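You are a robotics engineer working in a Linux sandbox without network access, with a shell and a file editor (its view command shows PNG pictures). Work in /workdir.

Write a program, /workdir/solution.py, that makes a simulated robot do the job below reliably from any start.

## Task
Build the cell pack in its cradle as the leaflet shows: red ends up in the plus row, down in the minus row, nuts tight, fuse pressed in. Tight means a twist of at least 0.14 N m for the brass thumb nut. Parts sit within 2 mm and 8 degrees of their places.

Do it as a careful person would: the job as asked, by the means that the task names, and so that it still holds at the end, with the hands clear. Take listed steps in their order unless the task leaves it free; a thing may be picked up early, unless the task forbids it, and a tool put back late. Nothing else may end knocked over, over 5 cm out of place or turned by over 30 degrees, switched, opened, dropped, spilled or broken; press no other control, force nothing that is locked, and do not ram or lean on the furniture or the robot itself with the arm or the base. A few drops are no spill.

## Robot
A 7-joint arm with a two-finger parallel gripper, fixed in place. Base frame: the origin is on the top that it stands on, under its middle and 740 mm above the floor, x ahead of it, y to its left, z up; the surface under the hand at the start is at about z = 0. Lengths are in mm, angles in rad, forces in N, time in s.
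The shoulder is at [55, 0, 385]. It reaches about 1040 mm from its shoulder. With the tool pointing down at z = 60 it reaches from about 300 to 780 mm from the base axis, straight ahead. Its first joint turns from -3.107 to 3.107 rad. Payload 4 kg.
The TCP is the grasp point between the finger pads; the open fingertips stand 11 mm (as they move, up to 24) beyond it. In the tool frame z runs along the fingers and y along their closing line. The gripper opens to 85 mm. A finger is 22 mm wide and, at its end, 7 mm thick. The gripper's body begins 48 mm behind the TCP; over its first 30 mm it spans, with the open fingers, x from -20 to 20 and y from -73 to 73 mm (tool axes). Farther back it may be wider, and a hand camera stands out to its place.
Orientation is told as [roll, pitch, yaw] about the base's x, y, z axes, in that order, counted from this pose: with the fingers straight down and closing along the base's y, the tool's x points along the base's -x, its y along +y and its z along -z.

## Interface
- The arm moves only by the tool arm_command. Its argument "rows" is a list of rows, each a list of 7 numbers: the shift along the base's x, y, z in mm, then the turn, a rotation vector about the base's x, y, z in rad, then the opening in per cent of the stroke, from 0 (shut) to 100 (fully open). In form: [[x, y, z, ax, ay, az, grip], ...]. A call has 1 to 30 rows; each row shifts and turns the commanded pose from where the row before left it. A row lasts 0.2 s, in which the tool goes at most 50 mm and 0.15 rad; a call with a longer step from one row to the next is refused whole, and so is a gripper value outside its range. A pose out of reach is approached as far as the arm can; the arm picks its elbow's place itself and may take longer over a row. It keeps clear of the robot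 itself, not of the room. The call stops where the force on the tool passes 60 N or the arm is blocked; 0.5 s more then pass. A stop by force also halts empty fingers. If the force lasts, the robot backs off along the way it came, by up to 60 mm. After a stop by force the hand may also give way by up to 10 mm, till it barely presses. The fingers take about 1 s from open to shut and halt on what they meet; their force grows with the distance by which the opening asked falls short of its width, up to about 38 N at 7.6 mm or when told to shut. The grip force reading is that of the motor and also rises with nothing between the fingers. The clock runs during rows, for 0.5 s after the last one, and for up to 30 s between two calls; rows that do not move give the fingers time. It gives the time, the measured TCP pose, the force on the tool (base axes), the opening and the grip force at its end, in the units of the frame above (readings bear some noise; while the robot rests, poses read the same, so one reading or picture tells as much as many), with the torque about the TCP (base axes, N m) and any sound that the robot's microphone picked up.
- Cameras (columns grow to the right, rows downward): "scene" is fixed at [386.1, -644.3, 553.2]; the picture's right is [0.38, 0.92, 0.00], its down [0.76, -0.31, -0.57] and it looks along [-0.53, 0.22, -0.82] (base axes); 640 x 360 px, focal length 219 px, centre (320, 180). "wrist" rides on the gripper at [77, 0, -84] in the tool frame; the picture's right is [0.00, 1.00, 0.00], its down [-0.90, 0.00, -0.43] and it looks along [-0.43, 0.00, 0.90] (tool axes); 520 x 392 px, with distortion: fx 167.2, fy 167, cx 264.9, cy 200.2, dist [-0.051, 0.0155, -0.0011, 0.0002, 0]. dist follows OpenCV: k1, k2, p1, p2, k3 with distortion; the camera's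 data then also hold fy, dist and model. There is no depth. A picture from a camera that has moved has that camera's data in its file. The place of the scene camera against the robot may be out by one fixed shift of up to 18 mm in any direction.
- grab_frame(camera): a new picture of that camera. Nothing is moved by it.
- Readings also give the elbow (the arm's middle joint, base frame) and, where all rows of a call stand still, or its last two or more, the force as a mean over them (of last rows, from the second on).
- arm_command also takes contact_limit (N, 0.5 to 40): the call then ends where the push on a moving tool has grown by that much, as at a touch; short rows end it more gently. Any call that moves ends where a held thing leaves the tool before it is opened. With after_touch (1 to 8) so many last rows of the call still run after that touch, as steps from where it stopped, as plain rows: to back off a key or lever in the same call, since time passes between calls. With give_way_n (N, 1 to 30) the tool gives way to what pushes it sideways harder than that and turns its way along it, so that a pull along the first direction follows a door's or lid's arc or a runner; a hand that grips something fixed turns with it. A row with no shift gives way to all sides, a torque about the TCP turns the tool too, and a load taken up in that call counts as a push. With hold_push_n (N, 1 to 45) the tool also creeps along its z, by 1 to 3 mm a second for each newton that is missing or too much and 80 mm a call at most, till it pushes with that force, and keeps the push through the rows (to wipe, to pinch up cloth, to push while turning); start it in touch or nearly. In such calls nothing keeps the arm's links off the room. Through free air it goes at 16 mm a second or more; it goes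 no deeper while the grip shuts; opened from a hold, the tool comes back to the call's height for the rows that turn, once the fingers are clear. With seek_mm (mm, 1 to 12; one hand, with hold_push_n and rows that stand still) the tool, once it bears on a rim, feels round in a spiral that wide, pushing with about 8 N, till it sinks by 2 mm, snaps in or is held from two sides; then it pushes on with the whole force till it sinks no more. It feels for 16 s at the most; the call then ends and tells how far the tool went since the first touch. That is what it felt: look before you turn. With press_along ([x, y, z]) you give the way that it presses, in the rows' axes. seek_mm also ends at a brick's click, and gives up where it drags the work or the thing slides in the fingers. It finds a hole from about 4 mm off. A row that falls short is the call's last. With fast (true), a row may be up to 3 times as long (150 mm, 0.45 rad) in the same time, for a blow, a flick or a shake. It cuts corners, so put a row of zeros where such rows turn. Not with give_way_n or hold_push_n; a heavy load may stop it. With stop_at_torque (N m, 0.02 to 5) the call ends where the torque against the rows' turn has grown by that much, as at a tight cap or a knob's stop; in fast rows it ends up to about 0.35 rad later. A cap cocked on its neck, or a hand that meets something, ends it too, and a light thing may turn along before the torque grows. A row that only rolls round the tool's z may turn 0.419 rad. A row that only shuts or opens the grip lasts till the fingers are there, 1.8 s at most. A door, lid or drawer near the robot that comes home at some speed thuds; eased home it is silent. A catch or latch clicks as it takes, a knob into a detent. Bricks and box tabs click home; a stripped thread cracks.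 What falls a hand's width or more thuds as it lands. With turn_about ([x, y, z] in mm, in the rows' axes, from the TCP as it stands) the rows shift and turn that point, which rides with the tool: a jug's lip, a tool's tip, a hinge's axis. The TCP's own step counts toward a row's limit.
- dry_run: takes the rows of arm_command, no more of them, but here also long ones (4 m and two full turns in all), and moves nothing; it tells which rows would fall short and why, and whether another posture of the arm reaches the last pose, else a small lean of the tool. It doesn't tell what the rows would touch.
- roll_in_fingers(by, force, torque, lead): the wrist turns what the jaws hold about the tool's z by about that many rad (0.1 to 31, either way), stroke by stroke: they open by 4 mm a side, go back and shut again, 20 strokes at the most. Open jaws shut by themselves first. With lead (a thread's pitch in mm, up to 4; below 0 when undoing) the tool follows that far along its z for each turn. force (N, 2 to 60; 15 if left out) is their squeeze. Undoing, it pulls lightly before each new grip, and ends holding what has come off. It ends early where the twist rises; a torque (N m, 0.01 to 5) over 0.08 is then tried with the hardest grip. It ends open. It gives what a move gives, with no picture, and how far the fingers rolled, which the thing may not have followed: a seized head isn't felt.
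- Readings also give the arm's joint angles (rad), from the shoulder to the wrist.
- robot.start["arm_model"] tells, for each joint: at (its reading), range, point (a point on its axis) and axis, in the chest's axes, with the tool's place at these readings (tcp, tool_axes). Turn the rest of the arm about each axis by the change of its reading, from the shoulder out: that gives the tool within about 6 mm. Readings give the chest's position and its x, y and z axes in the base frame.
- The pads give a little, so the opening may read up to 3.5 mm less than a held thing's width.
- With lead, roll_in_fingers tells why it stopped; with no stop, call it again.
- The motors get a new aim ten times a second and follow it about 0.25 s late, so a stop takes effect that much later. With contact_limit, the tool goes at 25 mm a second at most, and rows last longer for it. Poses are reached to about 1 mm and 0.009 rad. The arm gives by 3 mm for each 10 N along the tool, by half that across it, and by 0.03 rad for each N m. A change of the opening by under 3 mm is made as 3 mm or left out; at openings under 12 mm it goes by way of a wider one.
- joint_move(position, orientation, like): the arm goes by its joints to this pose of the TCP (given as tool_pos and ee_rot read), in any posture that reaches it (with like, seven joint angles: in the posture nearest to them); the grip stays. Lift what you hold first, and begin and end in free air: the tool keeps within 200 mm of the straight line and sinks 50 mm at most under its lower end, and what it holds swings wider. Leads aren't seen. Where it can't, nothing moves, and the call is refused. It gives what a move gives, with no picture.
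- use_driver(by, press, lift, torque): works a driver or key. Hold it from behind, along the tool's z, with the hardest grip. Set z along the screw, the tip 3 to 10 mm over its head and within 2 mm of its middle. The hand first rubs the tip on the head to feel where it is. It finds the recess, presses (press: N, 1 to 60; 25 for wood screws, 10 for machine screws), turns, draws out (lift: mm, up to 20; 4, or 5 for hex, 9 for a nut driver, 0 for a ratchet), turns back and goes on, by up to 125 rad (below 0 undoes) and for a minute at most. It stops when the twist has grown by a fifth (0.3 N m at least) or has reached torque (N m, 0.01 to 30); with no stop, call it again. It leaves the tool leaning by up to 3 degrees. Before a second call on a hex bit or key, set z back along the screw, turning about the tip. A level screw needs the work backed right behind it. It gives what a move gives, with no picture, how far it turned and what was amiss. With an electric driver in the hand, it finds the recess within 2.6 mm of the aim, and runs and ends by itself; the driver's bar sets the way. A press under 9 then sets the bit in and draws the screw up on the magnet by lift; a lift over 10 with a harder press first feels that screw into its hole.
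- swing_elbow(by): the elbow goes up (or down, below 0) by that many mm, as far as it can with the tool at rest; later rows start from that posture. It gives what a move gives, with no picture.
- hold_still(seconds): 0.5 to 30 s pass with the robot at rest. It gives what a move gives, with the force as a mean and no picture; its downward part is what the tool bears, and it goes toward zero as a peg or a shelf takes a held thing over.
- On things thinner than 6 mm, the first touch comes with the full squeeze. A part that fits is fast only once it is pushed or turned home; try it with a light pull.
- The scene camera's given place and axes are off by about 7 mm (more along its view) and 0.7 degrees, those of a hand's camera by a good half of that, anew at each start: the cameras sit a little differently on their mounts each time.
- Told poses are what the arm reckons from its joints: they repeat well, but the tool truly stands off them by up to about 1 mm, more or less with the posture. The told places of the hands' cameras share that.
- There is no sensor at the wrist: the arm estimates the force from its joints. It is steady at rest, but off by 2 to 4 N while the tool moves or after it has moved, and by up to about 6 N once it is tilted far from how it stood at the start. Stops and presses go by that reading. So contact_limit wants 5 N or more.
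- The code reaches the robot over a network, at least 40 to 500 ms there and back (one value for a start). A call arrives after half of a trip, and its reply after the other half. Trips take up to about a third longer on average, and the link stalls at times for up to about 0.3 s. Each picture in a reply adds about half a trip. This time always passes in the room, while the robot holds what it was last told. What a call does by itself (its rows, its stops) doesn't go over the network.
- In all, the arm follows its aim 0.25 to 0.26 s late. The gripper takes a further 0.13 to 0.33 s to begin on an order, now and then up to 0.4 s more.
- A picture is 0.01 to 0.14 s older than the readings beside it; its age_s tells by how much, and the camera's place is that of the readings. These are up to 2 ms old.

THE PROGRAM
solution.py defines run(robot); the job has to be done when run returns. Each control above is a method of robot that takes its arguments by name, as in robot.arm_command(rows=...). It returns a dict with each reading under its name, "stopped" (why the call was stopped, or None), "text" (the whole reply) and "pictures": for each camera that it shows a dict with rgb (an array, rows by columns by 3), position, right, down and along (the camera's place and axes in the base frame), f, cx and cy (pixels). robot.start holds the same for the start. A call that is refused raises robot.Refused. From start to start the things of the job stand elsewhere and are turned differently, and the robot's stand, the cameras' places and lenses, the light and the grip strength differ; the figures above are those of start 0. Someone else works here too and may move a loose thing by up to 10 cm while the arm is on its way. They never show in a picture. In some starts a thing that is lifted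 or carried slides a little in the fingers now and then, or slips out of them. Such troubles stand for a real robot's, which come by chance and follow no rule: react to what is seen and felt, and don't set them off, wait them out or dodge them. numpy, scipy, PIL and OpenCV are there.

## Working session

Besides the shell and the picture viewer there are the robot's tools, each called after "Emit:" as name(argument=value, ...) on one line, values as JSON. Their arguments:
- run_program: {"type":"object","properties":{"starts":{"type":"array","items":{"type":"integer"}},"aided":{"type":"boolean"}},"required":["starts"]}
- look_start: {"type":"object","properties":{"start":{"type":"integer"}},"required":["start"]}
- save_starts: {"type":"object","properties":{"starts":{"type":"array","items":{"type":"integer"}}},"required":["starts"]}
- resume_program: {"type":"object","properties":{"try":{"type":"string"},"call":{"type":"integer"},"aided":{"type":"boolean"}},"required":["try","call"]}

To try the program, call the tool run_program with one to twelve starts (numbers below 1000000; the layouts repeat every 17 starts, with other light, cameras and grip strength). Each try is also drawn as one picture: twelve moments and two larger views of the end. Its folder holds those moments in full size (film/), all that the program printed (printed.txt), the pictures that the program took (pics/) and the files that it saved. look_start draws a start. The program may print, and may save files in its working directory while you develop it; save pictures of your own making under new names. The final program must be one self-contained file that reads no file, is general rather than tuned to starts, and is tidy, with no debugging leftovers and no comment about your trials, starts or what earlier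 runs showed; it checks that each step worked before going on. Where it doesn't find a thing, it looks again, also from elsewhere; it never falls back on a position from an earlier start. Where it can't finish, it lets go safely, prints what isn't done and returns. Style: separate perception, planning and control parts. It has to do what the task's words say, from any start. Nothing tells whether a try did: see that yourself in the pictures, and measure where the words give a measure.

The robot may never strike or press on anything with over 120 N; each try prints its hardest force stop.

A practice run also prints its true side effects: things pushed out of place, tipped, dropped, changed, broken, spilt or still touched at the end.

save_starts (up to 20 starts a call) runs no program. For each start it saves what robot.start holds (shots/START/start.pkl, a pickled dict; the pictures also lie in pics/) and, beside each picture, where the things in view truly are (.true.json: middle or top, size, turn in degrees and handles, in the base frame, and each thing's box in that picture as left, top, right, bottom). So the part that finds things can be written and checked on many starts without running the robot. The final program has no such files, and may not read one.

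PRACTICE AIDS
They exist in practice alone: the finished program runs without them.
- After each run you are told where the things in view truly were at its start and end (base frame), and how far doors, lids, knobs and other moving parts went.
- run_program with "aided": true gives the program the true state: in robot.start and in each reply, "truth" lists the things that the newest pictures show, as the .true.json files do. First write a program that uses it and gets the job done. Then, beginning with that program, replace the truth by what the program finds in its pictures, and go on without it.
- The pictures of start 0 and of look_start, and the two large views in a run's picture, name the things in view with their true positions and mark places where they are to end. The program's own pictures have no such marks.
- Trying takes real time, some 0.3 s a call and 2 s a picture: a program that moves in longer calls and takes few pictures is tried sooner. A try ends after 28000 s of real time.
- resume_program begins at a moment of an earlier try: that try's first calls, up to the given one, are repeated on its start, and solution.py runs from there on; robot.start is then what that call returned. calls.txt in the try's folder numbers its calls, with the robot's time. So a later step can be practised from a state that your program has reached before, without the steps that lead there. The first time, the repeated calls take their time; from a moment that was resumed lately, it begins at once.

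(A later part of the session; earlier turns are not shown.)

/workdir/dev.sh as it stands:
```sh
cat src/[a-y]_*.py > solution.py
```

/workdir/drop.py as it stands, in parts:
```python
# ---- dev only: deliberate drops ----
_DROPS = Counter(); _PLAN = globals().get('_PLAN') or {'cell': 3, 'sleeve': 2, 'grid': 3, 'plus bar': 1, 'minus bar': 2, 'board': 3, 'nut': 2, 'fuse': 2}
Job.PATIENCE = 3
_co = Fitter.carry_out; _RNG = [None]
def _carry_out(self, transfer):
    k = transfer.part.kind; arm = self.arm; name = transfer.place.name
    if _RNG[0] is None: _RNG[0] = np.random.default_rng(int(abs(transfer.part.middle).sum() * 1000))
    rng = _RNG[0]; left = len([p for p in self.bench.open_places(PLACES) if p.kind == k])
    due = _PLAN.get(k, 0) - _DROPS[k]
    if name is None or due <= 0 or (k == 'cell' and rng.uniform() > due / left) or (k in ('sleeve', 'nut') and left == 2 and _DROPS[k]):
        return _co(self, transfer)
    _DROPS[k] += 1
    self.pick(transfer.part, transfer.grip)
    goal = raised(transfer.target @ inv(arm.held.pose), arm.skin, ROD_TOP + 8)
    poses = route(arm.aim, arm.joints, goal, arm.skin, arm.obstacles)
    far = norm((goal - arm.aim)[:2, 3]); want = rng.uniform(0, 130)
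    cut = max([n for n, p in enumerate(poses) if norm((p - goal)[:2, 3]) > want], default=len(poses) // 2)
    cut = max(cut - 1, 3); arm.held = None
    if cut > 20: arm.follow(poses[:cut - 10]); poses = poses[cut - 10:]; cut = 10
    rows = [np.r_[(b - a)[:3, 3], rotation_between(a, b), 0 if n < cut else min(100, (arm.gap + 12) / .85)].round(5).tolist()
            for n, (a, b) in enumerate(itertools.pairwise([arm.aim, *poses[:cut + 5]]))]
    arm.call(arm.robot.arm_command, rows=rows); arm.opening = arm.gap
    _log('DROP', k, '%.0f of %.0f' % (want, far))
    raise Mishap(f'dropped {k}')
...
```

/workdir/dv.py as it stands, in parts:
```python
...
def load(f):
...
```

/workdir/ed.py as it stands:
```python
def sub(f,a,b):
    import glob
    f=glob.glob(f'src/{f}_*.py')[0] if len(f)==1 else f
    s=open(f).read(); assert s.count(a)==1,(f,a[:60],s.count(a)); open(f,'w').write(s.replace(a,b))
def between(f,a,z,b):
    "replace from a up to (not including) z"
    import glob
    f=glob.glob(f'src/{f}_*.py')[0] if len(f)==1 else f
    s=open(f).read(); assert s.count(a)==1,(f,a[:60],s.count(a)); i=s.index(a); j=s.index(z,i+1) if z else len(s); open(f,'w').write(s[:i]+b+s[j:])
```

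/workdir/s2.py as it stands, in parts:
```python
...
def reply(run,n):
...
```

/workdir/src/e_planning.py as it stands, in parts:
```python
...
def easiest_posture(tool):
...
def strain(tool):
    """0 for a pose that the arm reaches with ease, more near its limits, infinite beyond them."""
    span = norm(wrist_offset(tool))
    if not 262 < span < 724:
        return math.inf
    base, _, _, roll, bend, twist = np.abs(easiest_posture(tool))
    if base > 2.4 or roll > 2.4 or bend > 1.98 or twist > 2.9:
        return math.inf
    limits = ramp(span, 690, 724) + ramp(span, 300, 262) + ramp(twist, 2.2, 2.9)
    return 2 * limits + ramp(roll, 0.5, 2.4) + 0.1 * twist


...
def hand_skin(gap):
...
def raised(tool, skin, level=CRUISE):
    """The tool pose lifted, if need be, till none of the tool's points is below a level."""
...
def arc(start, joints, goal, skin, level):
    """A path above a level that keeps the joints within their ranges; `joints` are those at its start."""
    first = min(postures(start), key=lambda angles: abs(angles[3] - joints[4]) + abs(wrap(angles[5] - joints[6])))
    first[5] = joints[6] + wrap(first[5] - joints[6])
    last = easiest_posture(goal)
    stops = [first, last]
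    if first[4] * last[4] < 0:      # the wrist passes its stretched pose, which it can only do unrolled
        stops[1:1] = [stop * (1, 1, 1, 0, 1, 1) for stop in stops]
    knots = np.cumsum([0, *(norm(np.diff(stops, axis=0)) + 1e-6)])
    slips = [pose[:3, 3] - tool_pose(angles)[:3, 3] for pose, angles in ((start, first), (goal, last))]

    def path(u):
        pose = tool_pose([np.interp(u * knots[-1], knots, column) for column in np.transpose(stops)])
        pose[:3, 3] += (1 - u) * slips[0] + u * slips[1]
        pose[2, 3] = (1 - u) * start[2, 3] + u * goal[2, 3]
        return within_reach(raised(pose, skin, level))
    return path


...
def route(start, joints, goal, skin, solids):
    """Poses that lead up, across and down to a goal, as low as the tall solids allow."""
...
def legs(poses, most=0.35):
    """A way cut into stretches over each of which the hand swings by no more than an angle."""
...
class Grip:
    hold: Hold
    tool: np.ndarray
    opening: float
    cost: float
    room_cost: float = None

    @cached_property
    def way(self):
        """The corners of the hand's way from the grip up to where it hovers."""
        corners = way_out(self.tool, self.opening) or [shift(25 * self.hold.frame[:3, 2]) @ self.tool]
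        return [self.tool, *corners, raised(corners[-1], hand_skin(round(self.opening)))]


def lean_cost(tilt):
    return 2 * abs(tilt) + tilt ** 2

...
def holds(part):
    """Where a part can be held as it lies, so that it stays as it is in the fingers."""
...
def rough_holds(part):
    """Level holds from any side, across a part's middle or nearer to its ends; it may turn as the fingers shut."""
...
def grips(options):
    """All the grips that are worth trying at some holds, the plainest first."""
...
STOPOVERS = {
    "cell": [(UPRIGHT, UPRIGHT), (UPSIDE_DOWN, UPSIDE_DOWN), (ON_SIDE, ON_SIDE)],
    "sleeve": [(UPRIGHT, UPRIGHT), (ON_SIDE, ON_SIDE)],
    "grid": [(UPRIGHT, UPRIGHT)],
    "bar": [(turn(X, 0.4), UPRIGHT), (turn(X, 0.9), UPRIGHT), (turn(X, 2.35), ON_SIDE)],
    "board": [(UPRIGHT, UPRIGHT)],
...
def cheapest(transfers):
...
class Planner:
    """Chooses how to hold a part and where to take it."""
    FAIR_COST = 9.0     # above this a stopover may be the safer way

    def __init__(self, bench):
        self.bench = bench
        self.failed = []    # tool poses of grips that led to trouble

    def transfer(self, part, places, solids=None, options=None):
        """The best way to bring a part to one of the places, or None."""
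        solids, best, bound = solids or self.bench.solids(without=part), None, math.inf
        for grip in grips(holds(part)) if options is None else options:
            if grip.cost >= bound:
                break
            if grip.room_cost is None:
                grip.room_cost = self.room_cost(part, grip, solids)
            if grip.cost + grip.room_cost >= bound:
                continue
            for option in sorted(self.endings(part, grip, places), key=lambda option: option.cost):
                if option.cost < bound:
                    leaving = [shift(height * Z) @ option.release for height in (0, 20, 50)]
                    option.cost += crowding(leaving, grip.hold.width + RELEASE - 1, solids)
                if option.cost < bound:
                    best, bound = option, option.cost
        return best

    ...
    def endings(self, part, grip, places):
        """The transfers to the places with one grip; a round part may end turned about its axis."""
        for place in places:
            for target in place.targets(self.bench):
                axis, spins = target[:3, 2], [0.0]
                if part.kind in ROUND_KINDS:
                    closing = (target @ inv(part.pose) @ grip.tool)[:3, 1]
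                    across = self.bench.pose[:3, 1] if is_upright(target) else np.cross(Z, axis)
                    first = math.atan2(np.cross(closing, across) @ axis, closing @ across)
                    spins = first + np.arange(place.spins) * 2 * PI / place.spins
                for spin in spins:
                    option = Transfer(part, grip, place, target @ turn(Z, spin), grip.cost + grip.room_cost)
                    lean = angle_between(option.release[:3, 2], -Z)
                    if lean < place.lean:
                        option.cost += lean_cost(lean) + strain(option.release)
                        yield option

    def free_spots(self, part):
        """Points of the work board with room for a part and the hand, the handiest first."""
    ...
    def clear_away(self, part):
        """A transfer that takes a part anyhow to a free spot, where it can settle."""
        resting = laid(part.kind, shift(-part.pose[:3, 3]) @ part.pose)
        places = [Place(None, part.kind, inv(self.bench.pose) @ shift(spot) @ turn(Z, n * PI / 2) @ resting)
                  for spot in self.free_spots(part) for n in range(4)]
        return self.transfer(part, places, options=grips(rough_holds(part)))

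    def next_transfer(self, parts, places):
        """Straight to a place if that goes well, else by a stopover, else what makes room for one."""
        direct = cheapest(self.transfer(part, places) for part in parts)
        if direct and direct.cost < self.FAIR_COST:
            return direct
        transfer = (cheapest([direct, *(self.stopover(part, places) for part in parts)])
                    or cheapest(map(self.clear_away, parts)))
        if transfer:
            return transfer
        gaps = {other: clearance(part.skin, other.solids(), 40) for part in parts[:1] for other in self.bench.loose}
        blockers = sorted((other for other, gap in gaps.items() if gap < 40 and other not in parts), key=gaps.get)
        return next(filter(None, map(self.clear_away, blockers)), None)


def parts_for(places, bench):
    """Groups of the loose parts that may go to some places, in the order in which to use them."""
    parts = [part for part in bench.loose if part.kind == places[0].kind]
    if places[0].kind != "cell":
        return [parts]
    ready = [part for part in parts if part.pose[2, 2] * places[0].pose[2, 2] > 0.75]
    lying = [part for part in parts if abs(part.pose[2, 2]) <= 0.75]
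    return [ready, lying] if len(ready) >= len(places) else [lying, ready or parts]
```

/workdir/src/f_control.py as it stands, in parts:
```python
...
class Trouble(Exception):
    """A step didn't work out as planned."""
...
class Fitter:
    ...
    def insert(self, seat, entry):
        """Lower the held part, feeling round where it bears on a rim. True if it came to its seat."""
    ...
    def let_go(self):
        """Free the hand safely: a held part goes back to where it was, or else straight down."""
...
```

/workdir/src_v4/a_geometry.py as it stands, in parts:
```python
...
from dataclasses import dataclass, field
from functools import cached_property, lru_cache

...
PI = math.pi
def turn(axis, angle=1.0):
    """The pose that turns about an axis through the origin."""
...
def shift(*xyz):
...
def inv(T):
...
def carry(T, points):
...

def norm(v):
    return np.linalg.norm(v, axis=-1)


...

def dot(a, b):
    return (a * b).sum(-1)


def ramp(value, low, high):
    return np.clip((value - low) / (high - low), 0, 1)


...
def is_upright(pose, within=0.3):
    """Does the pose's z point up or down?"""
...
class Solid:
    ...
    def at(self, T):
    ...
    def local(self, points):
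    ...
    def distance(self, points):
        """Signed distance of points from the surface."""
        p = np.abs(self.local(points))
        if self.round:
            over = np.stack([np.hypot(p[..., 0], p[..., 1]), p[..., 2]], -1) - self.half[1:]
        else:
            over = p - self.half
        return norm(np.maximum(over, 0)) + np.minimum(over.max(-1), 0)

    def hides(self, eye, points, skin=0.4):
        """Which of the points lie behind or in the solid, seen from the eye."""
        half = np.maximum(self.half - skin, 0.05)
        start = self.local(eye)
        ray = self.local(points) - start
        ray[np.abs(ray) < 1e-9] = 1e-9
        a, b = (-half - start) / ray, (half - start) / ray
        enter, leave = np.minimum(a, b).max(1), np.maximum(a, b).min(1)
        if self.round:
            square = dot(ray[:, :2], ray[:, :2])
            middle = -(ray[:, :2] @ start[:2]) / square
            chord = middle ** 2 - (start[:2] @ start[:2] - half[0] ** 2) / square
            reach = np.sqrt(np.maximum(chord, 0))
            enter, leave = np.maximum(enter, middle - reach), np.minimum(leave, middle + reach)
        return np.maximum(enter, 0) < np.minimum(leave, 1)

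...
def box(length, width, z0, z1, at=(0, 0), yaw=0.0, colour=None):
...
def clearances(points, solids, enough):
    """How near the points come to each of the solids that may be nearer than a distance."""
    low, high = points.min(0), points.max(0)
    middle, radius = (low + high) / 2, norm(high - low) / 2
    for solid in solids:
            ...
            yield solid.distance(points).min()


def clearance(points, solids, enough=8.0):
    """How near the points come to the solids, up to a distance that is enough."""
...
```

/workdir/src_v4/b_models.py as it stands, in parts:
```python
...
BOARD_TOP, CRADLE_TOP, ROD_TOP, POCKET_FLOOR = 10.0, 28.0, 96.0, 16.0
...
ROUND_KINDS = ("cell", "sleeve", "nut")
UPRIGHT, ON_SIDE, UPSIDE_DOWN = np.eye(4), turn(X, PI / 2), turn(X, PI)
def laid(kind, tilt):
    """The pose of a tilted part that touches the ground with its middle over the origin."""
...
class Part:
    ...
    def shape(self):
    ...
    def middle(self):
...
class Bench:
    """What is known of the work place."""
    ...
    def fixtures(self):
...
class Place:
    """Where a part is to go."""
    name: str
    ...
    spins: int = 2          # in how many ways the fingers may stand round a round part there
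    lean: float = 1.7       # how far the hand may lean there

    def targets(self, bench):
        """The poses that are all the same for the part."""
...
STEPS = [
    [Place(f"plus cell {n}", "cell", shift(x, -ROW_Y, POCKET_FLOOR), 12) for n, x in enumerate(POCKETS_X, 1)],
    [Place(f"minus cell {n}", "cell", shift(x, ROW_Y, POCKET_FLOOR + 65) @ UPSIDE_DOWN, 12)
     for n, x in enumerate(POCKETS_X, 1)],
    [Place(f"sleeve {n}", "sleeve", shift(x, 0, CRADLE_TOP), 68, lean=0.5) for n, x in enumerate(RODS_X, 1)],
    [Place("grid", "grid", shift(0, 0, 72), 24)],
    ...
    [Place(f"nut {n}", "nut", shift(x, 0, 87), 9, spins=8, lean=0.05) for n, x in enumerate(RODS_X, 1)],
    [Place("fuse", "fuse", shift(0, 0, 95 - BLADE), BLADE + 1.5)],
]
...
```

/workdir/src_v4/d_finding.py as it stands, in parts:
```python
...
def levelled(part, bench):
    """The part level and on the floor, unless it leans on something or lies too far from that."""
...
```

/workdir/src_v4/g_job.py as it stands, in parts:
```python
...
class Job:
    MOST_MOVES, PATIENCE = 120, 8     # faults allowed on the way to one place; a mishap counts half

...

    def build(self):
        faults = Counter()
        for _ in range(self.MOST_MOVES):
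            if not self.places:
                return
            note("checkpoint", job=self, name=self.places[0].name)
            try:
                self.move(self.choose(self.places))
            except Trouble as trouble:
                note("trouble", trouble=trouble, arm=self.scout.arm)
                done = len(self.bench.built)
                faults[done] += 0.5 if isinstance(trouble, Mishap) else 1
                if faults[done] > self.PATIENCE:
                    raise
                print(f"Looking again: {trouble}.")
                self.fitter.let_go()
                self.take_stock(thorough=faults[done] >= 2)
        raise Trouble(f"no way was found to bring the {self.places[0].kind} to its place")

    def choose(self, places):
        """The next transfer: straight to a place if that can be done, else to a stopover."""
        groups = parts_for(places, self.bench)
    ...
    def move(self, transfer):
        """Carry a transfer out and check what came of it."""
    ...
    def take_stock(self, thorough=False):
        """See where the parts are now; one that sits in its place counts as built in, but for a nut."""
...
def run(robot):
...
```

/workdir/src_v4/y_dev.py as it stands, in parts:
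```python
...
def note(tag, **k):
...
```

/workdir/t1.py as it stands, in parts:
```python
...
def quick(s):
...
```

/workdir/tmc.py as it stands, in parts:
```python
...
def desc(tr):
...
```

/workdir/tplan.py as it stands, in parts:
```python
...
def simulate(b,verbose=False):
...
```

```bash
cd /workdir; sed -n '1,14p' runs/024_start5/replies.txt >/dev/null; python - <<'EOF'
import ast,re
for l in open('runs/024_start5/replies.txt'):
    n=int(l.split()[0])
    if 137<n<156:
        i=l.index("{'stopped'"); r=ast.literal_eval(l[i:]); print(l[:i][:50],r['tool_pos'],r['ee_rot'],r['joint angles'],r['elbow'],r.get('out of reach, approached as far as the arm can'))
EOF
```

```text
138 swing_elbow {'by': np.float64(108.726847194059 [303.5, 208.8, 127.6] [-0.002, 0.004, -0.731] [0.494, 0.602, -0.279, 2.26, 0.483, 0.335, 1.223] [271.0, 107.1, 733.0] None
139 arm_command {'rows': 9}  [282.7, 204.3, 139.9] [0.0, 0.0, 0.169] [0.34, 0.597, -0.536, 2.307, 0.782, 0.419, 1.777] [281.9, 71.9, 734.9] None
141 arm_command {'rows': 17, 'contact_limit': 9}  [282.4, 204.5, 35.7] [0.0, 0.0, 0.168] [0.829, 0.86, 0.12, 2.337, 1.044, -0.105, 1.517] [279.9, 232.0, 659.2] None
142 arm_command {'rows': 2}  [282.3, 204.6, 36.8] [0.0, 0.0, 0.168] [0.827, 0.857, 0.115, 2.337, 1.044, -0.101, 1.517] [280.2, 231.1, 660.1] None
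143 arm_command {'rows': 19}  [311.0, 345.3, 329.4] [0.227, -0.199, 0.063] [0.18, 0.304, -0.951, 1.96, 0.435, 0.742, 1.871] [181.0, 14.1, 787.9] None
144 arm_command {'rows': 5}  [262.5, 543.9, 332.0] [0.688, -0.206, -0.11] [0.915, 0.389, -0.387, 1.948, 0.932, 0.183, 1.012] [159.9, 121.0, 775.1] None
145 arm_command {'rows': 4}  [157.1, 666.5, 334.8] [1.044, -0.007, -0.142] [1.787, 0.586, 0.517, 1.97, 0.461, -0.471, 0.96] [15.1, 230.9, 733.9] None
146 arm_command {'rows': 4}  [6.4, 732.5, 348.1] [1.367, 0.302, 0.012] [1.937, 0.794, 0.438, 1.929, 0.101, -0.925, 0.904] [-42.9, 283.9, 678.0] None
147 arm_command {'rows': 4}  [-151.0, 728.5, 385.2] [1.717, 0.6, 0.363] [1.909, 0.92, 0.087, 1.845, -0.016, -1.312, 0.901] [-45.9, 317.9, 638.9] None
148 arm_command {'rows': 5}  [-307.3, 648.1, 491.5] [2.283, 0.803, 1.072] [1.902, 0.958, -0.278, 1.772, 0.122, -1.597, 0.827] [-46.9, 327.2, 628.0] None
149 arm_command {'rows': 6}  [-300.5, 593.7, 551.7] [2.969, 0.843, 1.572] [1.845, 1.098, -0.689, 1.728, 0.136, -1.934, 0.902] [-35.1, 360.1, 580.0] None
150 swing_elbow {'by': np.float64(51.8337240326973 [-300.7, 593.5, 551.8] [2.969, 0.843, 1.572] [1.873, 1.077, -0.641, 1.73, 0.096, -1.939, 0.859] [-43.0, 353.9, 587.9] row 1
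151 swing_elbow {'by': np.float64(44.0165783562639 [-300.6, 593.6, 551.7] [2.969, 0.843, 1.572] [1.873, 1.077, -0.641, 1.73, 0.096, -1.939, 0.859] [-43.0, 353.9, 587.9] row 1
152 arm_command {'rows': 3}  [-301.2, 593.5, 586.6] [2.974, 0.85, 1.578] [1.859, 1.005, -0.675, 1.735, 0.056, -1.876, 0.869] [-34.0, 341.0, 614.0] None
153 arm_command {'rows': 9}  [-291.0, 649.8, 511.5] [2.227, 0.786, 0.995] [1.77, 0.929, -0.454, 1.806, 0.162, -1.531, 0.984] [-0.1, 330.0, 638.9] None
154 arm_command {'rows': 4}  [-151.3, 714.8, 465.8] [1.726, 0.597, 0.375] [1.653, 0.761, -0.3, 1.878, 0.014, -1.173, 1.169] [42.0, 287.8, 691.0] None
155 arm_command {'rows': 4}  [6.4, 717.2, 419.9] [1.36, 0.286, 0.017] [1.553, 0.588, -0.12, 1.929, -0.026, -0.74, 1.361] [68.8, 233.1, 735.0] None
```

```bash
cd /workdir; cat > p.py <<'EOF'
from ed import *
sub('e','''        stops[1:1] = [stop * (1, 1, 1, 0, 1, 1) for stop in stops]
''','''        stops[1:1] = [first + share * (last - first) for share in (1 / 3, 2 / 3)]
        for stop, end in zip(stops[1:3], (first, last)):
            stop[3:5] = 0, np.clip(end[4], -0.4, 0.4)
''')
sub('e','''    base, _, _, roll, bend, twist = np.abs(easiest_posture(tool))
''','''    angles = easiest_posture(tool)
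    base, _, _, roll, bend, twist = np.abs(angles)
''')
sub('e','''    limits = ramp(span, 690, 724) + ramp(span, 300, 262) + ramp(twist, 2.2, 2.9)
''','''    limits = ramp(span, 690, 724) + ramp(span, 300, 262) + ramp(twist, 2.2, 2.9) + 2 * ramp(-angles[4], 0.2, 1.2)
''')
sub('e','''                if part.kind in ROUND_KINDS:
                    closing''','''                if part.kind in ROUND_KINDS and place.spins:
                    closing''')
sub('e','''        places = [Place(None, part.kind, inv(self.bench.pose) @ shift(spot) @ turn(Z, n * PI / 2) @ resting)
''','''        places = [Place(None, part.kind, inv(self.bench.pose) @ shift(spot) @ turn(Z, n * PI / 2) @ resting, spins=0)
''')
EOF
python p.py; sed -n '/def stopover/,/return cheapest(options)/p' src/e_planning.py; cat tplan.py; (timeout 100 python tmc.py 0 0 1)
```

```text
    def stopover(self, part, places):
        """A transfer to a free spot, from where the part can be taken anew and brought to one of the places."""
        solids, ways, options = self.bench.solids(without=part), grips(holds(part)), []
        for spot, (tilt, rest) in itertools.product(self.free_spots(part), STOPOVERS[part.kind.split()[-1]]):
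            standing = part.kind in ROUND_KINDS and is_upright(tilt)
            for yaw in np.arange(1 if standing else 8) * PI / 4:
                frame = shift(spot) @ turn(Z, yaw)
                pose = frame @ shift(4 * (tilt is not rest) * Z) @ laid(part.kind, tilt)
                place = Place(None, part.kind, inv(self.bench.pose) @ pose, spins=12 if standing else 2)
                first = self.transfer(part, [place], solids, ways)
                if first:
                    first.outcome = frame @ laid(part.kind, rest)
                    second = self.transfer(Part(part.kind, first.outcome), places, solids)
                    first.cost += 2 + (second.cost if second else 100)
                    options.append(first)
            if any(option.cost < 100 for option in options):
                break
        return cheapest(options)
from ov import *
import pickle
def note(*a,**k): pass
def simulate(b,verbose=False):
    P=Planner(b); out=[]
    for places in STEPS:
        places=list(places); n=0
        while places:
            tr=None; n+=1
            for parts in parts_for(places,b):
                tr=P.next_transfer(parts,places)
                if tr: break
            if not tr or n>8:
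                out.append(places[0].kind+':NONE'); pl=places.pop(0); b.built[pl.name]=Part(pl.kind,pl.targets(b)[0]); b.loose.remove([p for p in b.loose if p.kind==pl.kind][0]); continue
            b.loose.remove(tr.part); a=np.degrees([angle_between(tr.grip.tool[:3,2],-Z),angle_between(tr.release[:3,2],-Z)])
            out.append(('' if tr.place.name else 'STAGE-')+tr.part.kind[0]+'%.1f'%tr.cost+('(%d/%d)'%tuple(a.round()) if a.max()>3 else ''))
            if tr.place.name: b.built[tr.place.name]=Part(tr.part.kind,tr.target); places.remove(tr.place)
            else: b.loose.append(Part(tr.part.kind,tr.target if tr.outcome is None else tr.outcome))
    return out
if __name__=='__main__':
  for s in map(int,sys.argv[1:]):
    cam,vs,b=quick(s); b.loose=[levelled(Part(*p),b) for p in pickle.load(open(f'v/parts{s}.pkl','rb'))]
    t=time.time(); out=simulate(b)
    print(s,' '.join(out),'%.0fs'%(time.time()-t),flush=True)
1 8 sleeve at [118. -30.  16.] axis [-0.  1.  0.] z 0.0 clear sleeve 4(0/0) 15s
```

```bash
cd /workdir; cat > p.py <<'EOF'
from ed import *
between('e','''    def stopover(self, part, places):''','''    def next_transfer''','''    def stopovers(self, part, places, spot, ways):
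        """Transfers to a spot; their costs include what it takes from there to one of the places."""
        solids = self.bench.solids(without=part)
        for tilt, rest in STOPOVERS[part.kind.split()[-1]]:
            standing = part.kind in ROUND_KINDS and is_upright(tilt)
            for yaw in np.arange(1 if standing else 8) * PI / 4:
                frame = shift(spot) @ turn(Z, yaw)
                pose = frame @ shift(4 * (tilt is not rest) * Z) @ laid(part.kind, tilt)
                place = Place(None, part.kind, inv(self.bench.pose) @ pose, spins=12 if standing else 2)
                first = self.transfer(part, [place], solids, ways)
                if first:
                    first.outcome = frame @ laid(part.kind, rest)
                    second = self.transfer(Part(part.kind, first.outcome), places, solids)
                    by_another = self.FAIR_COST + 2 if rest is ON_SIDE and part.kind != "fuse" else 100
                    first.cost += 2 + min(second.cost if second else math.inf, by_another)
                    yield first

    def stopover(self, part, places):
        """A transfer to a free spot, from where the part can be taken anew; it asks less with each spot tried."""
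        ways, best = grips(holds(part)), None
        for count, spot in enumerate(self.free_spots(part), 1):
            best = cheapest([best, *self.stopovers(part, places, spot, ways)])
            if best and best.cost < self.FAIR_COST + 2 * count:
                break
        return best

    def clear_away(self, part):
        """A transfer that takes a part anyhow to a free spot, where it can settle."""
        resting = laid(part.kind, shift(-part.pose[:3, 3]) @ part.pose)
        places = [Place(None, part.kind, inv(self.bench.pose) @ shift(spot) @ turn(Z, n * PI / 2) @ resting, spins=0)
                  for spot in self.free_spots(part) for n in range(4)]
        return self.transfer(part, places) or self.transfer(part, places, options=grips(rough_holds(part)))

''')
sub('e','''        """Straight to a place if that goes well, else by a stopover, else what makes room for one."""
''','''        """Straight to a place if that goes well, else by a stopover, else what makes room for one."""
        if parts and parts[0].kind != places[0].kind:
            return self.clear_away(parts[0])
''')
between('e','''def parts_for(places, bench):''',None,'''def parts_for(places, bench):
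    """Groups of the loose parts that may be moved next, in the order in which to try them."""
    footprint = box(150, 76, 0, 200).at(bench.pose)
    fallen = [part for part in bench.loose if footprint.distance(part.middle) < 0]
    groups = [[part] for part in sorted(fallen, key=lambda part: -part.middle[2])]
    parts = [part for part in bench.loose if part.kind == places[0].kind and part not in fallen]
    if places[0].kind != "cell":
        return [*groups, parts]
    ready = [part for part in parts if part.pose[2, 2] * places[0].pose[2, 2] > 0.75]
    lying = [part for part in parts if abs(part.pose[2, 2]) <= 0.75]
    return groups + ([ready, lying] if len(ready) + len(fallen) >= len(places) else [lying, ready or parts])
''')
between('g','''    MOST_MOVES, PATIENCE''','''    def __init__''','''    PATIENCE = 14       # attempts that are made for any one place

''')
between('g','''    def build(self):''','''    def choose''','''    def build(self):
        attempts, unsure = Counter(), False
        while self.places:
            done = len(self.bench.built)
            attempts[done] += 1
            if attempts[done] > self.PATIENCE:
                raise Trouble(f"no way was found to bring the {self.places[0].kind} to its place")
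            try:
                if unsure:
                    self.fitter.let_go()
                    self.take_stock(thorough=attempts[done] > 3)
                if self.places:
                    note("checkpoint", job=self, name=self.places[0].name)
                    self.move(self.choose(self.places))
                unsure = False
            except Trouble as trouble:
                note("trouble", trouble=trouble, arm=self.scout.arm)
                print(f"Looking again: {trouble}.")
                unsure = True

''')
EOF
python p.py; cat > t17.py <<'EOF'
# route of the transfer chosen at a checkpoint: t17.py RUN CALL
from tmc import *
import glob
def state(run,call):
    f=open(glob.glob(f'runs/{run}*')[0]+'/states.pkl','rb'); S=[]
    try:
        while 1: S.append(pickle.load(f))
    except EOFError: pass
    st=[s for s in S if str(s['call'])==call or s['name']==call][0]
    b=Bench(st['pose'],[Part(*p) for p in st['loose']],{n:Part(*p) for n,p in st['built'].items()})
    return b,next(filter(None,map(b.open_places,STEPS)))
def show(tr,b,every=0):
    held=inv(tr.grip.tool)@tr.part.pose; skin=np.vstack([hand_skin(round(tr.grip.hold.width)),carry(held,tr.part.shape.skin)])
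    q=np.insert(easiest_posture(tr.grip.tool),2,0); goal=raised(tr.release,skin,ROD_TOP+8)
    R=route(tr.grip.tool,q,goal,skin,b.fixtures())
    if every:
        for p in R[::every]: print('   ',p[:3,3].round(),p[:3,2].round(2),easiest_posture(p).round(2))
    return 'rows %d legs %d zmax %.0f bend %.1f %.1f'%(len(R),len(legs(R)),max(p[2,3] for p in R),q[5],easiest_posture(goal)[4])
if __name__=='__main__':
    b,places=state(*sys.argv[1:3]); P=Planner(b)
    for parts in parts_for(places,b):
        t=time.time(); tr=P.next_transfer(parts,places); print([p.middle.round() for p in parts],desc(tr),time.time()-t)
        if tr: print(show(tr,b,3)); break
EOF
timeout 300 python t17.py 023_start5 131
```

```text
[array([304., 208.,  19.])] stop cell 14(0/0) 54.15919280052185
    [282. 205.  46.] [-0. -0. -1.] [ 0.74  0.83  2.34  0.   -0.02 -0.57]
    [282. 205. 110.] [-0. -0. -1.] [ 0.74  0.62  2.34 -0.    0.19 -0.57]
    [284. 209. 142.] [ 0.  0. -1.] [ 0.75  0.52  2.31  0.    0.31 -0.52]
    [292. 235. 142.] [ 0.  0. -1.] [ 0.79  0.54  2.23  0.    0.37 -0.17]
    [298. 262. 142.] [-0.  0. -1.] [ 0.83  0.57  2.16 -0.    0.41  0.18]
    [302. 290. 142.] [ 0.  0. -1.] [ 0.88  0.6   2.08 -0.    0.46  0.52]
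    [303. 318. 142.] [-0. -0. -1.] [ 0.92  0.63  2.   -0.    0.51  0.87]
    [303. 346. 142.] [-0. -0. -1.] [ 0.96  0.66  1.93 -0.    0.56  1.21]
    [300. 374. 142.] [-0. -0. -1.] [ 1.    0.69  1.85 -0.    0.6   1.56]
    [295. 402. 142.] [-0. -0. -1.] [ 1.04  0.72  1.78 -0.    0.65  1.91]
    [292. 416. 130.] [-0. -0. -1.] [ 1.06  0.75  1.75 -0.    0.64  2.08]
rows 31 legs 1 zmax 142 bend -0.1 0.6
```

```bash
cd /workdir; (timeout 500 python tplan.py 0 1 2 3 4 5 6 7 8 > v/tp1.txt 2>&1 &); timeout 500 python tplan.py 9 10 11 12 13 14 15 16 > v/tp2.txt 2>&1; sleep 20; cat v/tp1.txt v/tp2.txt
```

```text
0 c0.1 c0.1 c0.8(8/8) c1.4(8/8) c0.9 c1.0 c1.0 c1.1 s1.1 s3.7(25/25) g6.7(12/8) p2.0 m2.2(5/0) b3.5 n0.9 n0.9 STAGE-f14.2(10/10) f8.2(50/40) 107s
1 c0.0 c0.8(8/8) c1.0(8/8) c2.1(16/16) c1.0 c1.0 c1.8(8/8) c1.8(8/8) s1.0 s1.8(8/8) g2.3(8/0) p2.5 m2.0 b3.6 n0.7 n0.7 f7.6(50/40) 38s
2 c0.1 c0.1 c0.3 c0.9 c1.0 c1.0 c1.1 c1.1 s1.0 s1.1 g0.9 p2.1 m2.3 b3.6 n0.7 n0.7 STAGE-f16.4(40/5) f8.4(50/40) 224s
9 c0.1 c0.2 c0.3 c0.7 c1.0 c1.0 c1.8(8/8) c1.8(8/8) s1.0 s3.1(16/16) g2.3(8/0) p3.1 m2.0 b3.6 n0.7 n0.8 f10.9(30/60) 252s
10 c0.1 c0.2 c0.9(8/8) c1.0(8/8) c1.0 c1.0 c1.8(8/8) c1.8(8/8) s1.0 s1.1 g1.6(7/0) p2.5 m2.2 b3.6 n0.7 n0.7 STAGE-f24.6(6/30) f8.7(50/40) 120s
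```

```bash
cd /workdir; pkill -f tplan.py; cat > p.py <<'EOF'
from ed import *
sub('e','''    def transfer(self, part, places, solids=None, options=None):
        """The best way to bring a part to one of the places, or None."""
        solids, best, bound = solids or self.bench.solids(without=part), None, math.inf
''','''    def transfer(self, part, places, solids=None, options=None, bound=math.inf):
        """The best way to bring a part to one of the places; None unless it costs less than a bound."""
        solids, best = solids or self.bench.solids(without=part), None
''')
between('e','''    def stopovers(self''','''    def clear_away''','''    def stopover(self, part, places, bound):
        """A transfer to a free spot, from where the part can be taken anew and brought to one of the places."""
        solids, ways, best = self.bench.solids(without=part), grips(holds(part)), None
        choices = itertools.product(self.free_spots(part), STOPOVERS[part.kind.split()[-1]])
        for count, (spot, (tilt, rest)) in enumerate(choices):
            standing = part.kind in ROUND_KINDS and is_upright(tilt)
            by_another = 11 if rest is ON_SIDE and part.kind != "fuse" else 100
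            for yaw in np.arange(1 if standing else 8) * PI / 4:
                frame = shift(spot) @ turn(Z, yaw)
                pose = frame @ shift(4 * (tilt is not rest) * Z) @ laid(part.kind, tilt)
                place = Place(None, part.kind, inv(self.bench.pose) @ pose, spins=12 if standing else 2)
                first = self.transfer(part, [place], solids, ways, bound - 3)
                if first:
                    first.outcome, first.cost = frame @ laid(part.kind, rest), first.cost + 2
                    left = min(bound - first.cost, by_another)
                    second = self.transfer(Part(part.kind, first.outcome), places, solids, bound=left)
                    first.cost += second.cost if second else by_another
                    if first.cost < bound:
                        best, bound = first, first.cost
            if bound < places[0].fair_cost + 3 + count:     # the longer the search, the less is asked
                break
        return best

''')
sub('e','''        if direct and direct.cost < self.FAIR_COST:
            return direct
        transfer = (cheapest([direct, *(self.stopover(part, places) for part in parts)])
                    or cheapest(map(self.clear_away, parts)))
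''','''        bound = direct.cost if direct else math.inf
        if bound < places[0].fair_cost:
            return direct
        transfer = (cheapest(self.stopover(part, places, bound) for part in parts) or direct
                    or cheapest(map(self.clear_away, parts)))
''')
sub('e','''    FAIR_COST = 9.0     # above this a stopover may be the safer way
''','')
sub('b','''    lean: float = 1.7       # how far the hand may lean there
''','''    lean: float = 1.7       # how far the hand may lean there
    fair_cost: float = 9.0  # if the way straight there costs more, a stopover may be safer
''')
sub('b','''BLADE + 1.5)],''','''BLADE + 1.5, fair_cost=12)],''')
EOF
python p.py; cat > t18.py <<'EOF'
from tplan import *
import cProfile,pstats
s=int(sys.argv[1]); cam,vs,b=quick(s); b.loose=[levelled(Part(*p),b) for p in pickle.load(open(f'v/parts{s}.pkl','rb'))]
cProfile.run('print(simulate(b))','v/prof'); pstats.Stats('v/prof').sort_stats('cumtime').print_stats(22)
EOF
timeout 300 python t18.py 2 | cut -c1-150
```

```text
['c0.1', 'c0.1', 'c0.3', 'c0.9', 'c1.0', 'c1.0', 'c1.1', 'c1.1', 's1.0', 's1.1', 'g0.9', 'p2.1', 'm2.3', 'b3.6', 'n0.7', 'n0.7', 'STAGE-f16.4(40/5)', 
Sat Dec 26 23:52:29 2026    v/prof

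         28181368 function calls (28115424 primitive calls) in 74.968 seconds

   Ordered by: cumulative time
   List reduced from 210 to 22 due to restriction <22>

   ncalls  tottime  percall  cumtime  percall filename:lineno(function)
        1    0.000    0.000   74.985   74.985 {built-in method builtins.exec}
        1    0.000    0.000   74.985   74.985 <string>:1(<module>)
        1    0.001    0.001   74.985   74.985 /workdir/tplan.py:4(simulate)
       18    0.000    0.000   74.979    4.166 src/e_planning.py:462(next_transfer)
       19    0.000    0.000   74.979    3.946 src/e_planning.py:367(cheapest)
 49727/19    0.048    0.000   74.979    3.946 {built-in method builtins.min}
       74    0.136    0.002   74.954    1.013 src/e_planning.py:378(transfer)
   159765    0.848    0.000   58.353    0.000 src/a_geometry.py:183(clearances)
    13973    2.199    0.000   55.182    0.004 src/e_planning.py:327(crowding)
   882190   10.430    0.000   47.702    0.000 src/a_geometry.py:129(distance)
    11188    0.157    0.000   46.264    0.004 src/e_planning.py:396(room_cost)
       50    0.001    0.000   43.410    0.868 src/e_planning.py:466(<genexpr>)
  2179032   38.077    0.000   38.077    0.000 {method 'reduce' of 'numpy.ufunc' objects}
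        2    0.000    0.000   31.569   15.784 src/e_planning.py:470(<genexpr>)
        1    0.001    0.001   31.568   31.568 src/e_planning.py:432(stopover)
   918232    0.345    0.000   23.269    0.000 {method 'max' of 'numpy.ndarray' objects}
  1047363    0.736    0.000   15.255    0.000 src/a_geometry.py:48(norm)
     8730    0.022    0.000    8.922    0.001 src/a_geometry.py:192(clearance)
   169292    0.082    0.000    4.938    0.000 {method 'min' of 'numpy.ndarray' objects}
```

```bash
cd /workdir; cat > p.py <<'EOF'
from ed import *
sub('a','''def norm(v):
    return np.linalg.norm(v, axis=-1)
''','''def dot(a, b):
    return np.einsum("...i,...i", a, b)


def norm(v):
    return np.sqrt(dot(v, v))
''')
sub('a','''def dot(a, b):
    return (a * b).sum(-1)


''','')
between('a','''        p = np.abs(self.local(points))''','''    def hides''','''        p = np.abs(self.local(points))
        (x, y, z), (a, b, c) = (p[..., 0], p[..., 1], p[..., 2]), self.half
        over = (np.sqrt(x * x + y * y) - a, z - c) if self.round else (x - a, y - b, z - c)
        return np.sqrt(sum(np.maximum(v, 0) ** 2 for v in over)) + np.minimum(reduce(np.maximum, over), 0)

''')
sub('a','from functools import cached_property, lru_cache','from functools import cached_property, lru_cache, reduce')
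sub('a','''        enter, leave = np.minimum(a, b).max(1), np.maximum(a, b).min(1)
''','''        enter, leave = reduce(np.maximum, np.minimum(a, b).T), reduce(np.minimum, np.maximum(a, b).T)
''')
between('a','''    low, high = points.min(0), points.max(0)''','''def clearance(points''','''    low, high = np.array([(column.min(), column.max()) for column in points.T]).T
    for solid in solids:
        if solid.top > low[2] - enough and (np.abs(solid.pose[:3, 3] - (low + high) / 2)
                                            < solid.extent + (high - low) / 2 + enough).all():
            yield solid.distance(points).min()


''')
sub('a','''    @cached_property
    def top(self):
        return self.pose[2, 3] + np.abs(self.pose[2, :3]) @ self.half
''','''    @cached_property
    def extent(self):
        """How far the solid reaches from its middle along the base's axes, at the most."""
        return np.abs(self.pose[:3, :3]) @ self.half

    @cached_property
    def top(self):
        return self.pose[2, 3] + self.extent[2]
''')
EOF
python p.py; timeout 300 python t18.py 2 | cut -c1-150 | head -24
```

```text
['c0.1', 'c0.1', 'c0.3', 'c0.9', 'c1.0', 'c1.0', 'c1.1', 'c1.1', 's1.0', 's1.1', 'g0.9', 'p2.1', 'm2.3', 'b3.6', 'n0.7', 'n0.7', 'STAGE-f16.4(40/5)', 
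Sat Dec 26 23:53:12 2026    v/prof

         13646670 function calls (13554831 primitive calls) in 26.602 seconds

   Ordered by: cumulative time
   List reduced from 211 to 22 due to restriction <22>

   ncalls  tottime  percall  cumtime  percall filename:lineno(function)
        1    0.000    0.000   26.616   26.616 {built-in method builtins.exec}
        1    0.000    0.000   26.616   26.616 <string>:1(<module>)
        1    0.001    0.001   26.616   26.616 /workdir/tplan.py:4(simulate)
       18    0.000    0.000   26.610    1.478 src/e_planning.py:462(next_transfer)
       19    0.000    0.000   26.610    1.401 src/e_planning.py:367(cheapest)
 49727/19    0.039    0.000   26.610    1.401 {built-in method builtins.min}
       74    0.114    0.002   26.596    0.359 src/e_planning.py:378(transfer)
    11188    0.128    0.000   16.638    0.001 src/e_planning.py:396(room_cost)
       50    0.001    0.000   15.148    0.303 src/e_planning.py:466(<genexpr>)
    13973    2.043    0.000   15.021    0.001 src/e_planning.py:327(crowding)
   131044    4.656    0.000   12.718    0.000 src/a_geometry.py:186(clearances)
        2    0.000    0.000   11.462    5.731 src/e_planning.py:470(<genexpr>)
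        1    0.001    0.001   11.461   11.461 src/e_planning.py:432(stopover)
    95596    2.451    0.000    5.783    0.000 src/a_geometry.py:134(distance)
    34047    0.166    0.000    3.373    0.000 src/e_planning.py:40(strain)
```

```bash
cd /workdir; (timeout 280 python tplan.py 0 1 2 3 4 5 6 7 8 > v/tp1.txt 2>&1 &); timeout 280 python tplan.py 9 10 11 12 13 14 15 16 > v/tp2.txt 2>&1; while pgrep -f tplan.py >/dev/null; do sleep 2; done; cat v/tp1.txt v/tp2.txt
```

```text
0 c0.1 c0.1 c0.8(8/8) c1.4(8/8) c0.9 c1.0 c1.0 c1.1 s1.1 s3.7(25/25) g6.7(12/8) p2.0 m2.2(5/0) b3.5 n0.9 n0.9 STAGE-f14.2(10/10) f8.2(50/40) 16s
1 c0.0 c0.8(8/8) c1.0(8/8) c2.1(16/16) c1.0 c1.0 c1.8(8/8) c1.8(8/8) s1.0 s1.8(8/8) g2.3(8/0) p2.5 m2.0 b3.6 n0.7 n0.7 f7.6(50/40) 15s
2 c0.1 c0.1 c0.3 c0.9 c1.0 c1.0 c1.1 c1.1 s1.0 s1.1 g0.9 p2.1 m2.3 b3.6 n0.7 n0.7 STAGE-f16.4(40/5) f8.4(50/40) 25s
3 STAGE-c12.3(10/10) c8.2(50/40) c0.2 c1.0(8/8) c2.2(8/8) c1.0 c1.0 c1.8(8/8) c2.5(8/8) s1.0 STAGE-s11.4(40/40) s1.1 g1.0 p2.5 m2.2 b3.6 n0.7 n0.8 f10.0(40/50) 29s
4 c0.1 c0.2 c0.6 c1.0(8/8) c1.0 c1.0 c1.8(8/8) c1.8(8/8) s1.0 s1.1 g0.9 p2.3 m2.4(19/0) b3.6 n0.7 n0.8 f7.9(50/40) 16s
5 c0.1 c0.2 c0.3 c1.7(16/16) c1.0 c1.0 c1.8(8/8) c1.8(8/8) s1.0 s1.1 g1.5(5/0) p2.3 m2.0 b3.6 n0.7 n1.0 f8.0(40/50) 15s
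6 c0.1 c0.4 c1.0(8/8) c1.0 c1.0 c1.0 c1.8(8/8) c1.8(8/8) s1.0 s1.1 g1.7(6/0) p2.1 m2.4 b3.6 n0.7 n0.8 f8.1(40/50) 16s
7 c0.1 c0.2 c0.3 c0.6 c1.0 c1.0 c1.8(8/8) c1.8(8/8) s1.0 s1.7(8/8) g1.3(6/0) p2.3 m2.3(14/0) b3.6 n0.9 n0.9 STAGE-f13.5 f8.7(50/40) 23s
8 c0.1 c0.1 c0.3 c0.3 c1.0 c1.0 c1.0 c1.1 s1.8(8/8) s2.4(8/8) g0.8 STAGE-p11.6(16/51) p2.2 m2.5(21/0) b3.5 n0.7 n1.4 f11.1(30/60) 13s
9 c0.1 c0.2 c0.3 c0.7 c1.0 c1.0 c1.8(8/8) c1.8(8/8) s1.0 s3.1(16/16) g2.3(8/0) p3.1 m2.0 b3.6 n0.7 n0.8 f10.9(30/60) 14s
10 c0.1 c0.2 c0.9(8/8) c1.0(8/8) c1.0 c1.0 c1.8(8/8) c1.8(8/8) s1.0 s1.1 g1.6(7/0) p2.5 m2.2 b3.6 n0.7 n0.7 STAGE-f24.6(6/30) f8.7(50/40) 32s
11 c0.1 c0.7(8/8) c0.9(8/8) c1.0(8/8) c1.0 c1.0 c1.8(8/8) c1.8(8/8) s1.0 s2.7(16/16) g0.9 p2.1 m2.4 b3.6 n0.7 n0.8 STAGE-f16.6 f8.7(50/40) 28s
12 c0.1 c0.2 c0.3 c0.3 c1.0 c1.0 c1.8(8/8) c1.8(8/8) s1.0 s1.7(8/8) g2.0 p3.2 m2.1 b3.6 n0.7 n0.8 f10.2(30/60) 15s
13 c0.1 c0.1 c0.3 c1.7(8/8) c1.0 c1.0 c1.1 c1.1 s1.0 s1.4 g1.2 p2.1 m2.2 b3.6 n0.7 n0.8 STAGE-f13.6(19/0) f8.4(50/40) 19s
14 c0.1 c0.2 c1.5(16/16) c1.8(8/8) c1.0 c1.0 c2.6(16/16) c4.7(16/16) s1.1 s4.4(25/25) g0.9(5/0) p2.3 m2.4(4/0) b3.6 n0.7 n1.8 f9.5(30/60) 18s
15 c8.7(40/50) c0.1 c0.3 c0.3 c1.0 c1.0 c1.8(8/8) c1.8(8/8) s1.0 s3.4(25/25) g2.5(7/0) STAGE-p6.7(8/30) p2.2 m2.0 b3.6 n0.7 n0.7 f10.0(40/50) 19s
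16 c0.1 c0.1 c0.3 c0.4 c1.0 c1.0 c1.1 c1.1 s1.0 STAGE-s10.2(30/51) s1.0 g2.6(11/0) p3.3 m3.2 b3.5 n0.7 STAGE-n3.9(8/8) n0.7 f6.4(34/40) 14s
```

```bash
cd /workdir; python - <<'EOF'
s=open('drop.py').read()
s=s.replace("Job.PATIENCE = 3\n","""Job.PATIENCE = 11
_note = note; _BAD = Counter(); _DONE = [0]
def note(tag, **k):
    _note(tag, **k)
    if tag == 'checkpoint': _DONE[0] = len(k['job'].bench.built)
    if tag == 'trouble' and 'dropped' not in str(k['trouble']) and 'slipped' not in str(k['trouble']):
        _BAD[_DONE[0]] += 1
        if _BAD[_DONE[0]] >= 3 or k['arm'].reply['clock'] > 3200: print('DEV STOP', k['trouble']); raise SystemExit
""").replace("{'cell': 3, 'sleeve': 2, 'grid': 3,","{'cell': 0, 'sleeve': 2, 'grid': 2,").replace("rng.uniform(0, 130)","rng.uniform(0, 100)")
open('drop.py','w').write(s)
EOF
sh dev.sh; cat drop.py >> solution.py; python -c "import solution"
```

```text
(no output)
```

Emit:
run_program(starts=[7,12])

```text
start 7: the program ran to its end; ended at 928 s after 462 calls; force stops 0; side effects: none; picture: runs/025_start7/film.png
truly, at the start (base frame, mm): pack cell middle [289.0, 184.0, 43.0], turned -118.0 degrees; pack cell middle [194.0, 251.0, 43.0], turned 0.0 degrees; pack cell middle [236.0, 209.0, 43.0], turned 0.0 degrees; pack cell middle [104.0, 335.0, 43.0], turned 144.0 degrees; pack cell middle [524.0, 209.0, 43.0], turned 0.0 degrees; pack cell middle [541.0, 288.0, 43.0], turned -5.0 degrees; pack cell middle [565.0, 123.0, 33.0], turned 119.0 degrees; pack cell middle [566.0, 251.0, 43.0], turned 0.0 degrees; spacer sleeve middle [250.0, 174.0, 32.0], turned -130.0 degrees; bus bar middle [217.0, 442.0, 18.0], turned -6.0 degrees; spacer sleeve middle [671.0, 190.0, 32.0], turned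 58.0 degrees; bus bar middle [196.0, 344.0, 23.0], turned -152.0 degrees; cell grid middle [414.0, 382.0, 22.0], turned -116.0 degrees; protection board middle [555.0, 385.0, 23.0], turned -5.0 degrees; brass thumb nut middle [499.0, 451.0, 15.0], turned -176.0 degrees; brass thumb nut middle [310.0, 404.0, 15.0], turned -77.0 degrees
truly, at the end (base frame, mm): pack cell middle [369.0, 241.0, 49.0], turned -152.0 degrees; pack cell middle [369.0, 270.0, 49.0], turned -61.0 degrees; pack cell middle [416.0, 270.0, 49.0], turned -76.0 degrees; pack cell middle [392.0, 241.0, 49.0], turned 63.0 degrees; pack cell middle [392.0, 271.0, 49.0], turned -20.0 degrees; pack cell middle [346.0, 241.0, 49.0], turned -33.0 degrees; pack cell middle [415.0, 241.0, 49.0], turned 98.0 degrees; pack cell middle [346.0, 270.0, 49.0], turned -34.0 degrees; spacer sleeve middle [438.0, 256.0, 50.0], turned -170.0 degrees; bus bar middle [217.0, 442.0, 18.0], turned -6.0 degrees; spacer sleeve middle [322.0, 256.0, 50.0], turned -95.0 degrees; bus bar middle [196.0, 345.0, 23.0], turned -153.0 degrees; cell grid middle [380.0, 311.0, 25.0], turned 180.0 degrees; protection board middle [555.0, 385.0, 23.0], turned -5.0 degrees; brass thumb nut middle [499.0, 451.0, 15.0], turned -176.0 degrees; brass thumb nut middle [310.0, 404.0, 15.0], turned -77.0 degrees
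Looking again: dropped sleeve.
Looking again: a move was refused (it found no way there; nothing moved).
Looking again: dropped sleeve.
Looking again: dropped grid.
Looking again: dropped grid.
Looking again: no grid is seen where the fingers can get at it.
Looking again: no grid is seen where the fingers can get at it.
DEV STOP no grid is seen where the fingers can get at it

start 12: the program ran to its end; ended at 1182 s after 607 calls; force stops 0; side effects: none; picture: runs/025_start12/film.png
truly, at the start (base frame, mm): pack cell middle [342.0, 130.0, 33.0], turned -166.0 degrees; pack cell middle [194.0, 251.0, 43.0], turned 0.0 degrees; pack cell middle [236.0, 209.0, 43.0], turned 0.0 degrees; pack cell middle [236.0, 251.0, 43.0], turned 0.0 degrees; pack cell middle [524.0, 209.0, 43.0], turned 0.0 degrees; pack cell middle [688.0, 172.0, 43.0], turned 123.0 degrees; pack cell middle [415.0, 138.0, 33.0], turned -144.0 degrees; pack cell middle [566.0, 251.0, 43.0], turned 0.0 degrees; spacer sleeve middle [256.0, 156.0, 32.0], turned 154.0 degrees; bus bar middle [221.0, 355.0, 18.0], turned -177.0 degrees; spacer sleeve middle [599.0, 125.0, 22.0], turned -74.0 degrees; bus bar middle [240.0, 427.0, 18.0], turned 37.0 degrees; cell grid middle [375.0, 430.0, 16.0], turned 178.0 degrees; protection board middle [555.0, 385.0, 23.0], turned -5.0 degrees; brass thumb nut middle [528.0, 301.0, 15.0], turned -97.0 degrees; brass thumb nut middle [576.0, 321.0, 15.0], turned 108.0 degrees
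truly, at the end (base frame, mm): pack cell middle [415.0, 241.0, 49.0], turned 171.0 degrees; pack cell middle [369.0, 271.0, 49.0], turned -58.0 degrees; pack cell middle [416.0, 271.0, 49.0], turned -45.0 degrees; pack cell middle [369.0, 241.0, 49.0], turned -45.0 degrees; pack cell middle [347.0, 271.0, 49.0], turned -26.0 degrees; pack cell middle [393.0, 241.0, 49.0], turned 105.0 degrees; pack cell middle [347.0, 241.0, 49.0], turned -163.0 degrees; pack cell middle [392.0, 271.0, 49.0], turned -34.0 degrees; bus bar middle [382.0, 240.0, 89.0], turned 0.0 degrees; bus bar middle [381.0, 270.0, 89.0], turned 0.0 degrees; cell grid middle [381.0, 256.0, 78.0], turned 180.0 degrees; protection board middle [453.0, 321.0, 16.0], turned -24.0 degrees; brass thumb nut middle [528.0, 301.0, 15.0], turned -96.0 degrees; brass thumb nut middle [576.0, 321.0, 15.0], turned 108.0 degrees; cell holder middle [381.0, 255.0, 53.0], turned 0.0 degrees; cell pack work board middle [380.0, 305.0, 13.0], turned 0.0 degrees
Looking again: dropped sleeve.
Looking again: dropped sleeve.
Looking again: dropped grid.
Looking again: dropped grid.
Looking again: dropped plus bar.
Looking again: dropped minus bar.
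Looking again: dropped minus bar.
Looking again: dropped board.
Looking again: dropped board.
Looking again: no board is seen where the fingers can get at it.
Looking again: no board is seen where the fingers can get at it.
DEV STOP no board is seen where the fingers can get at it
```

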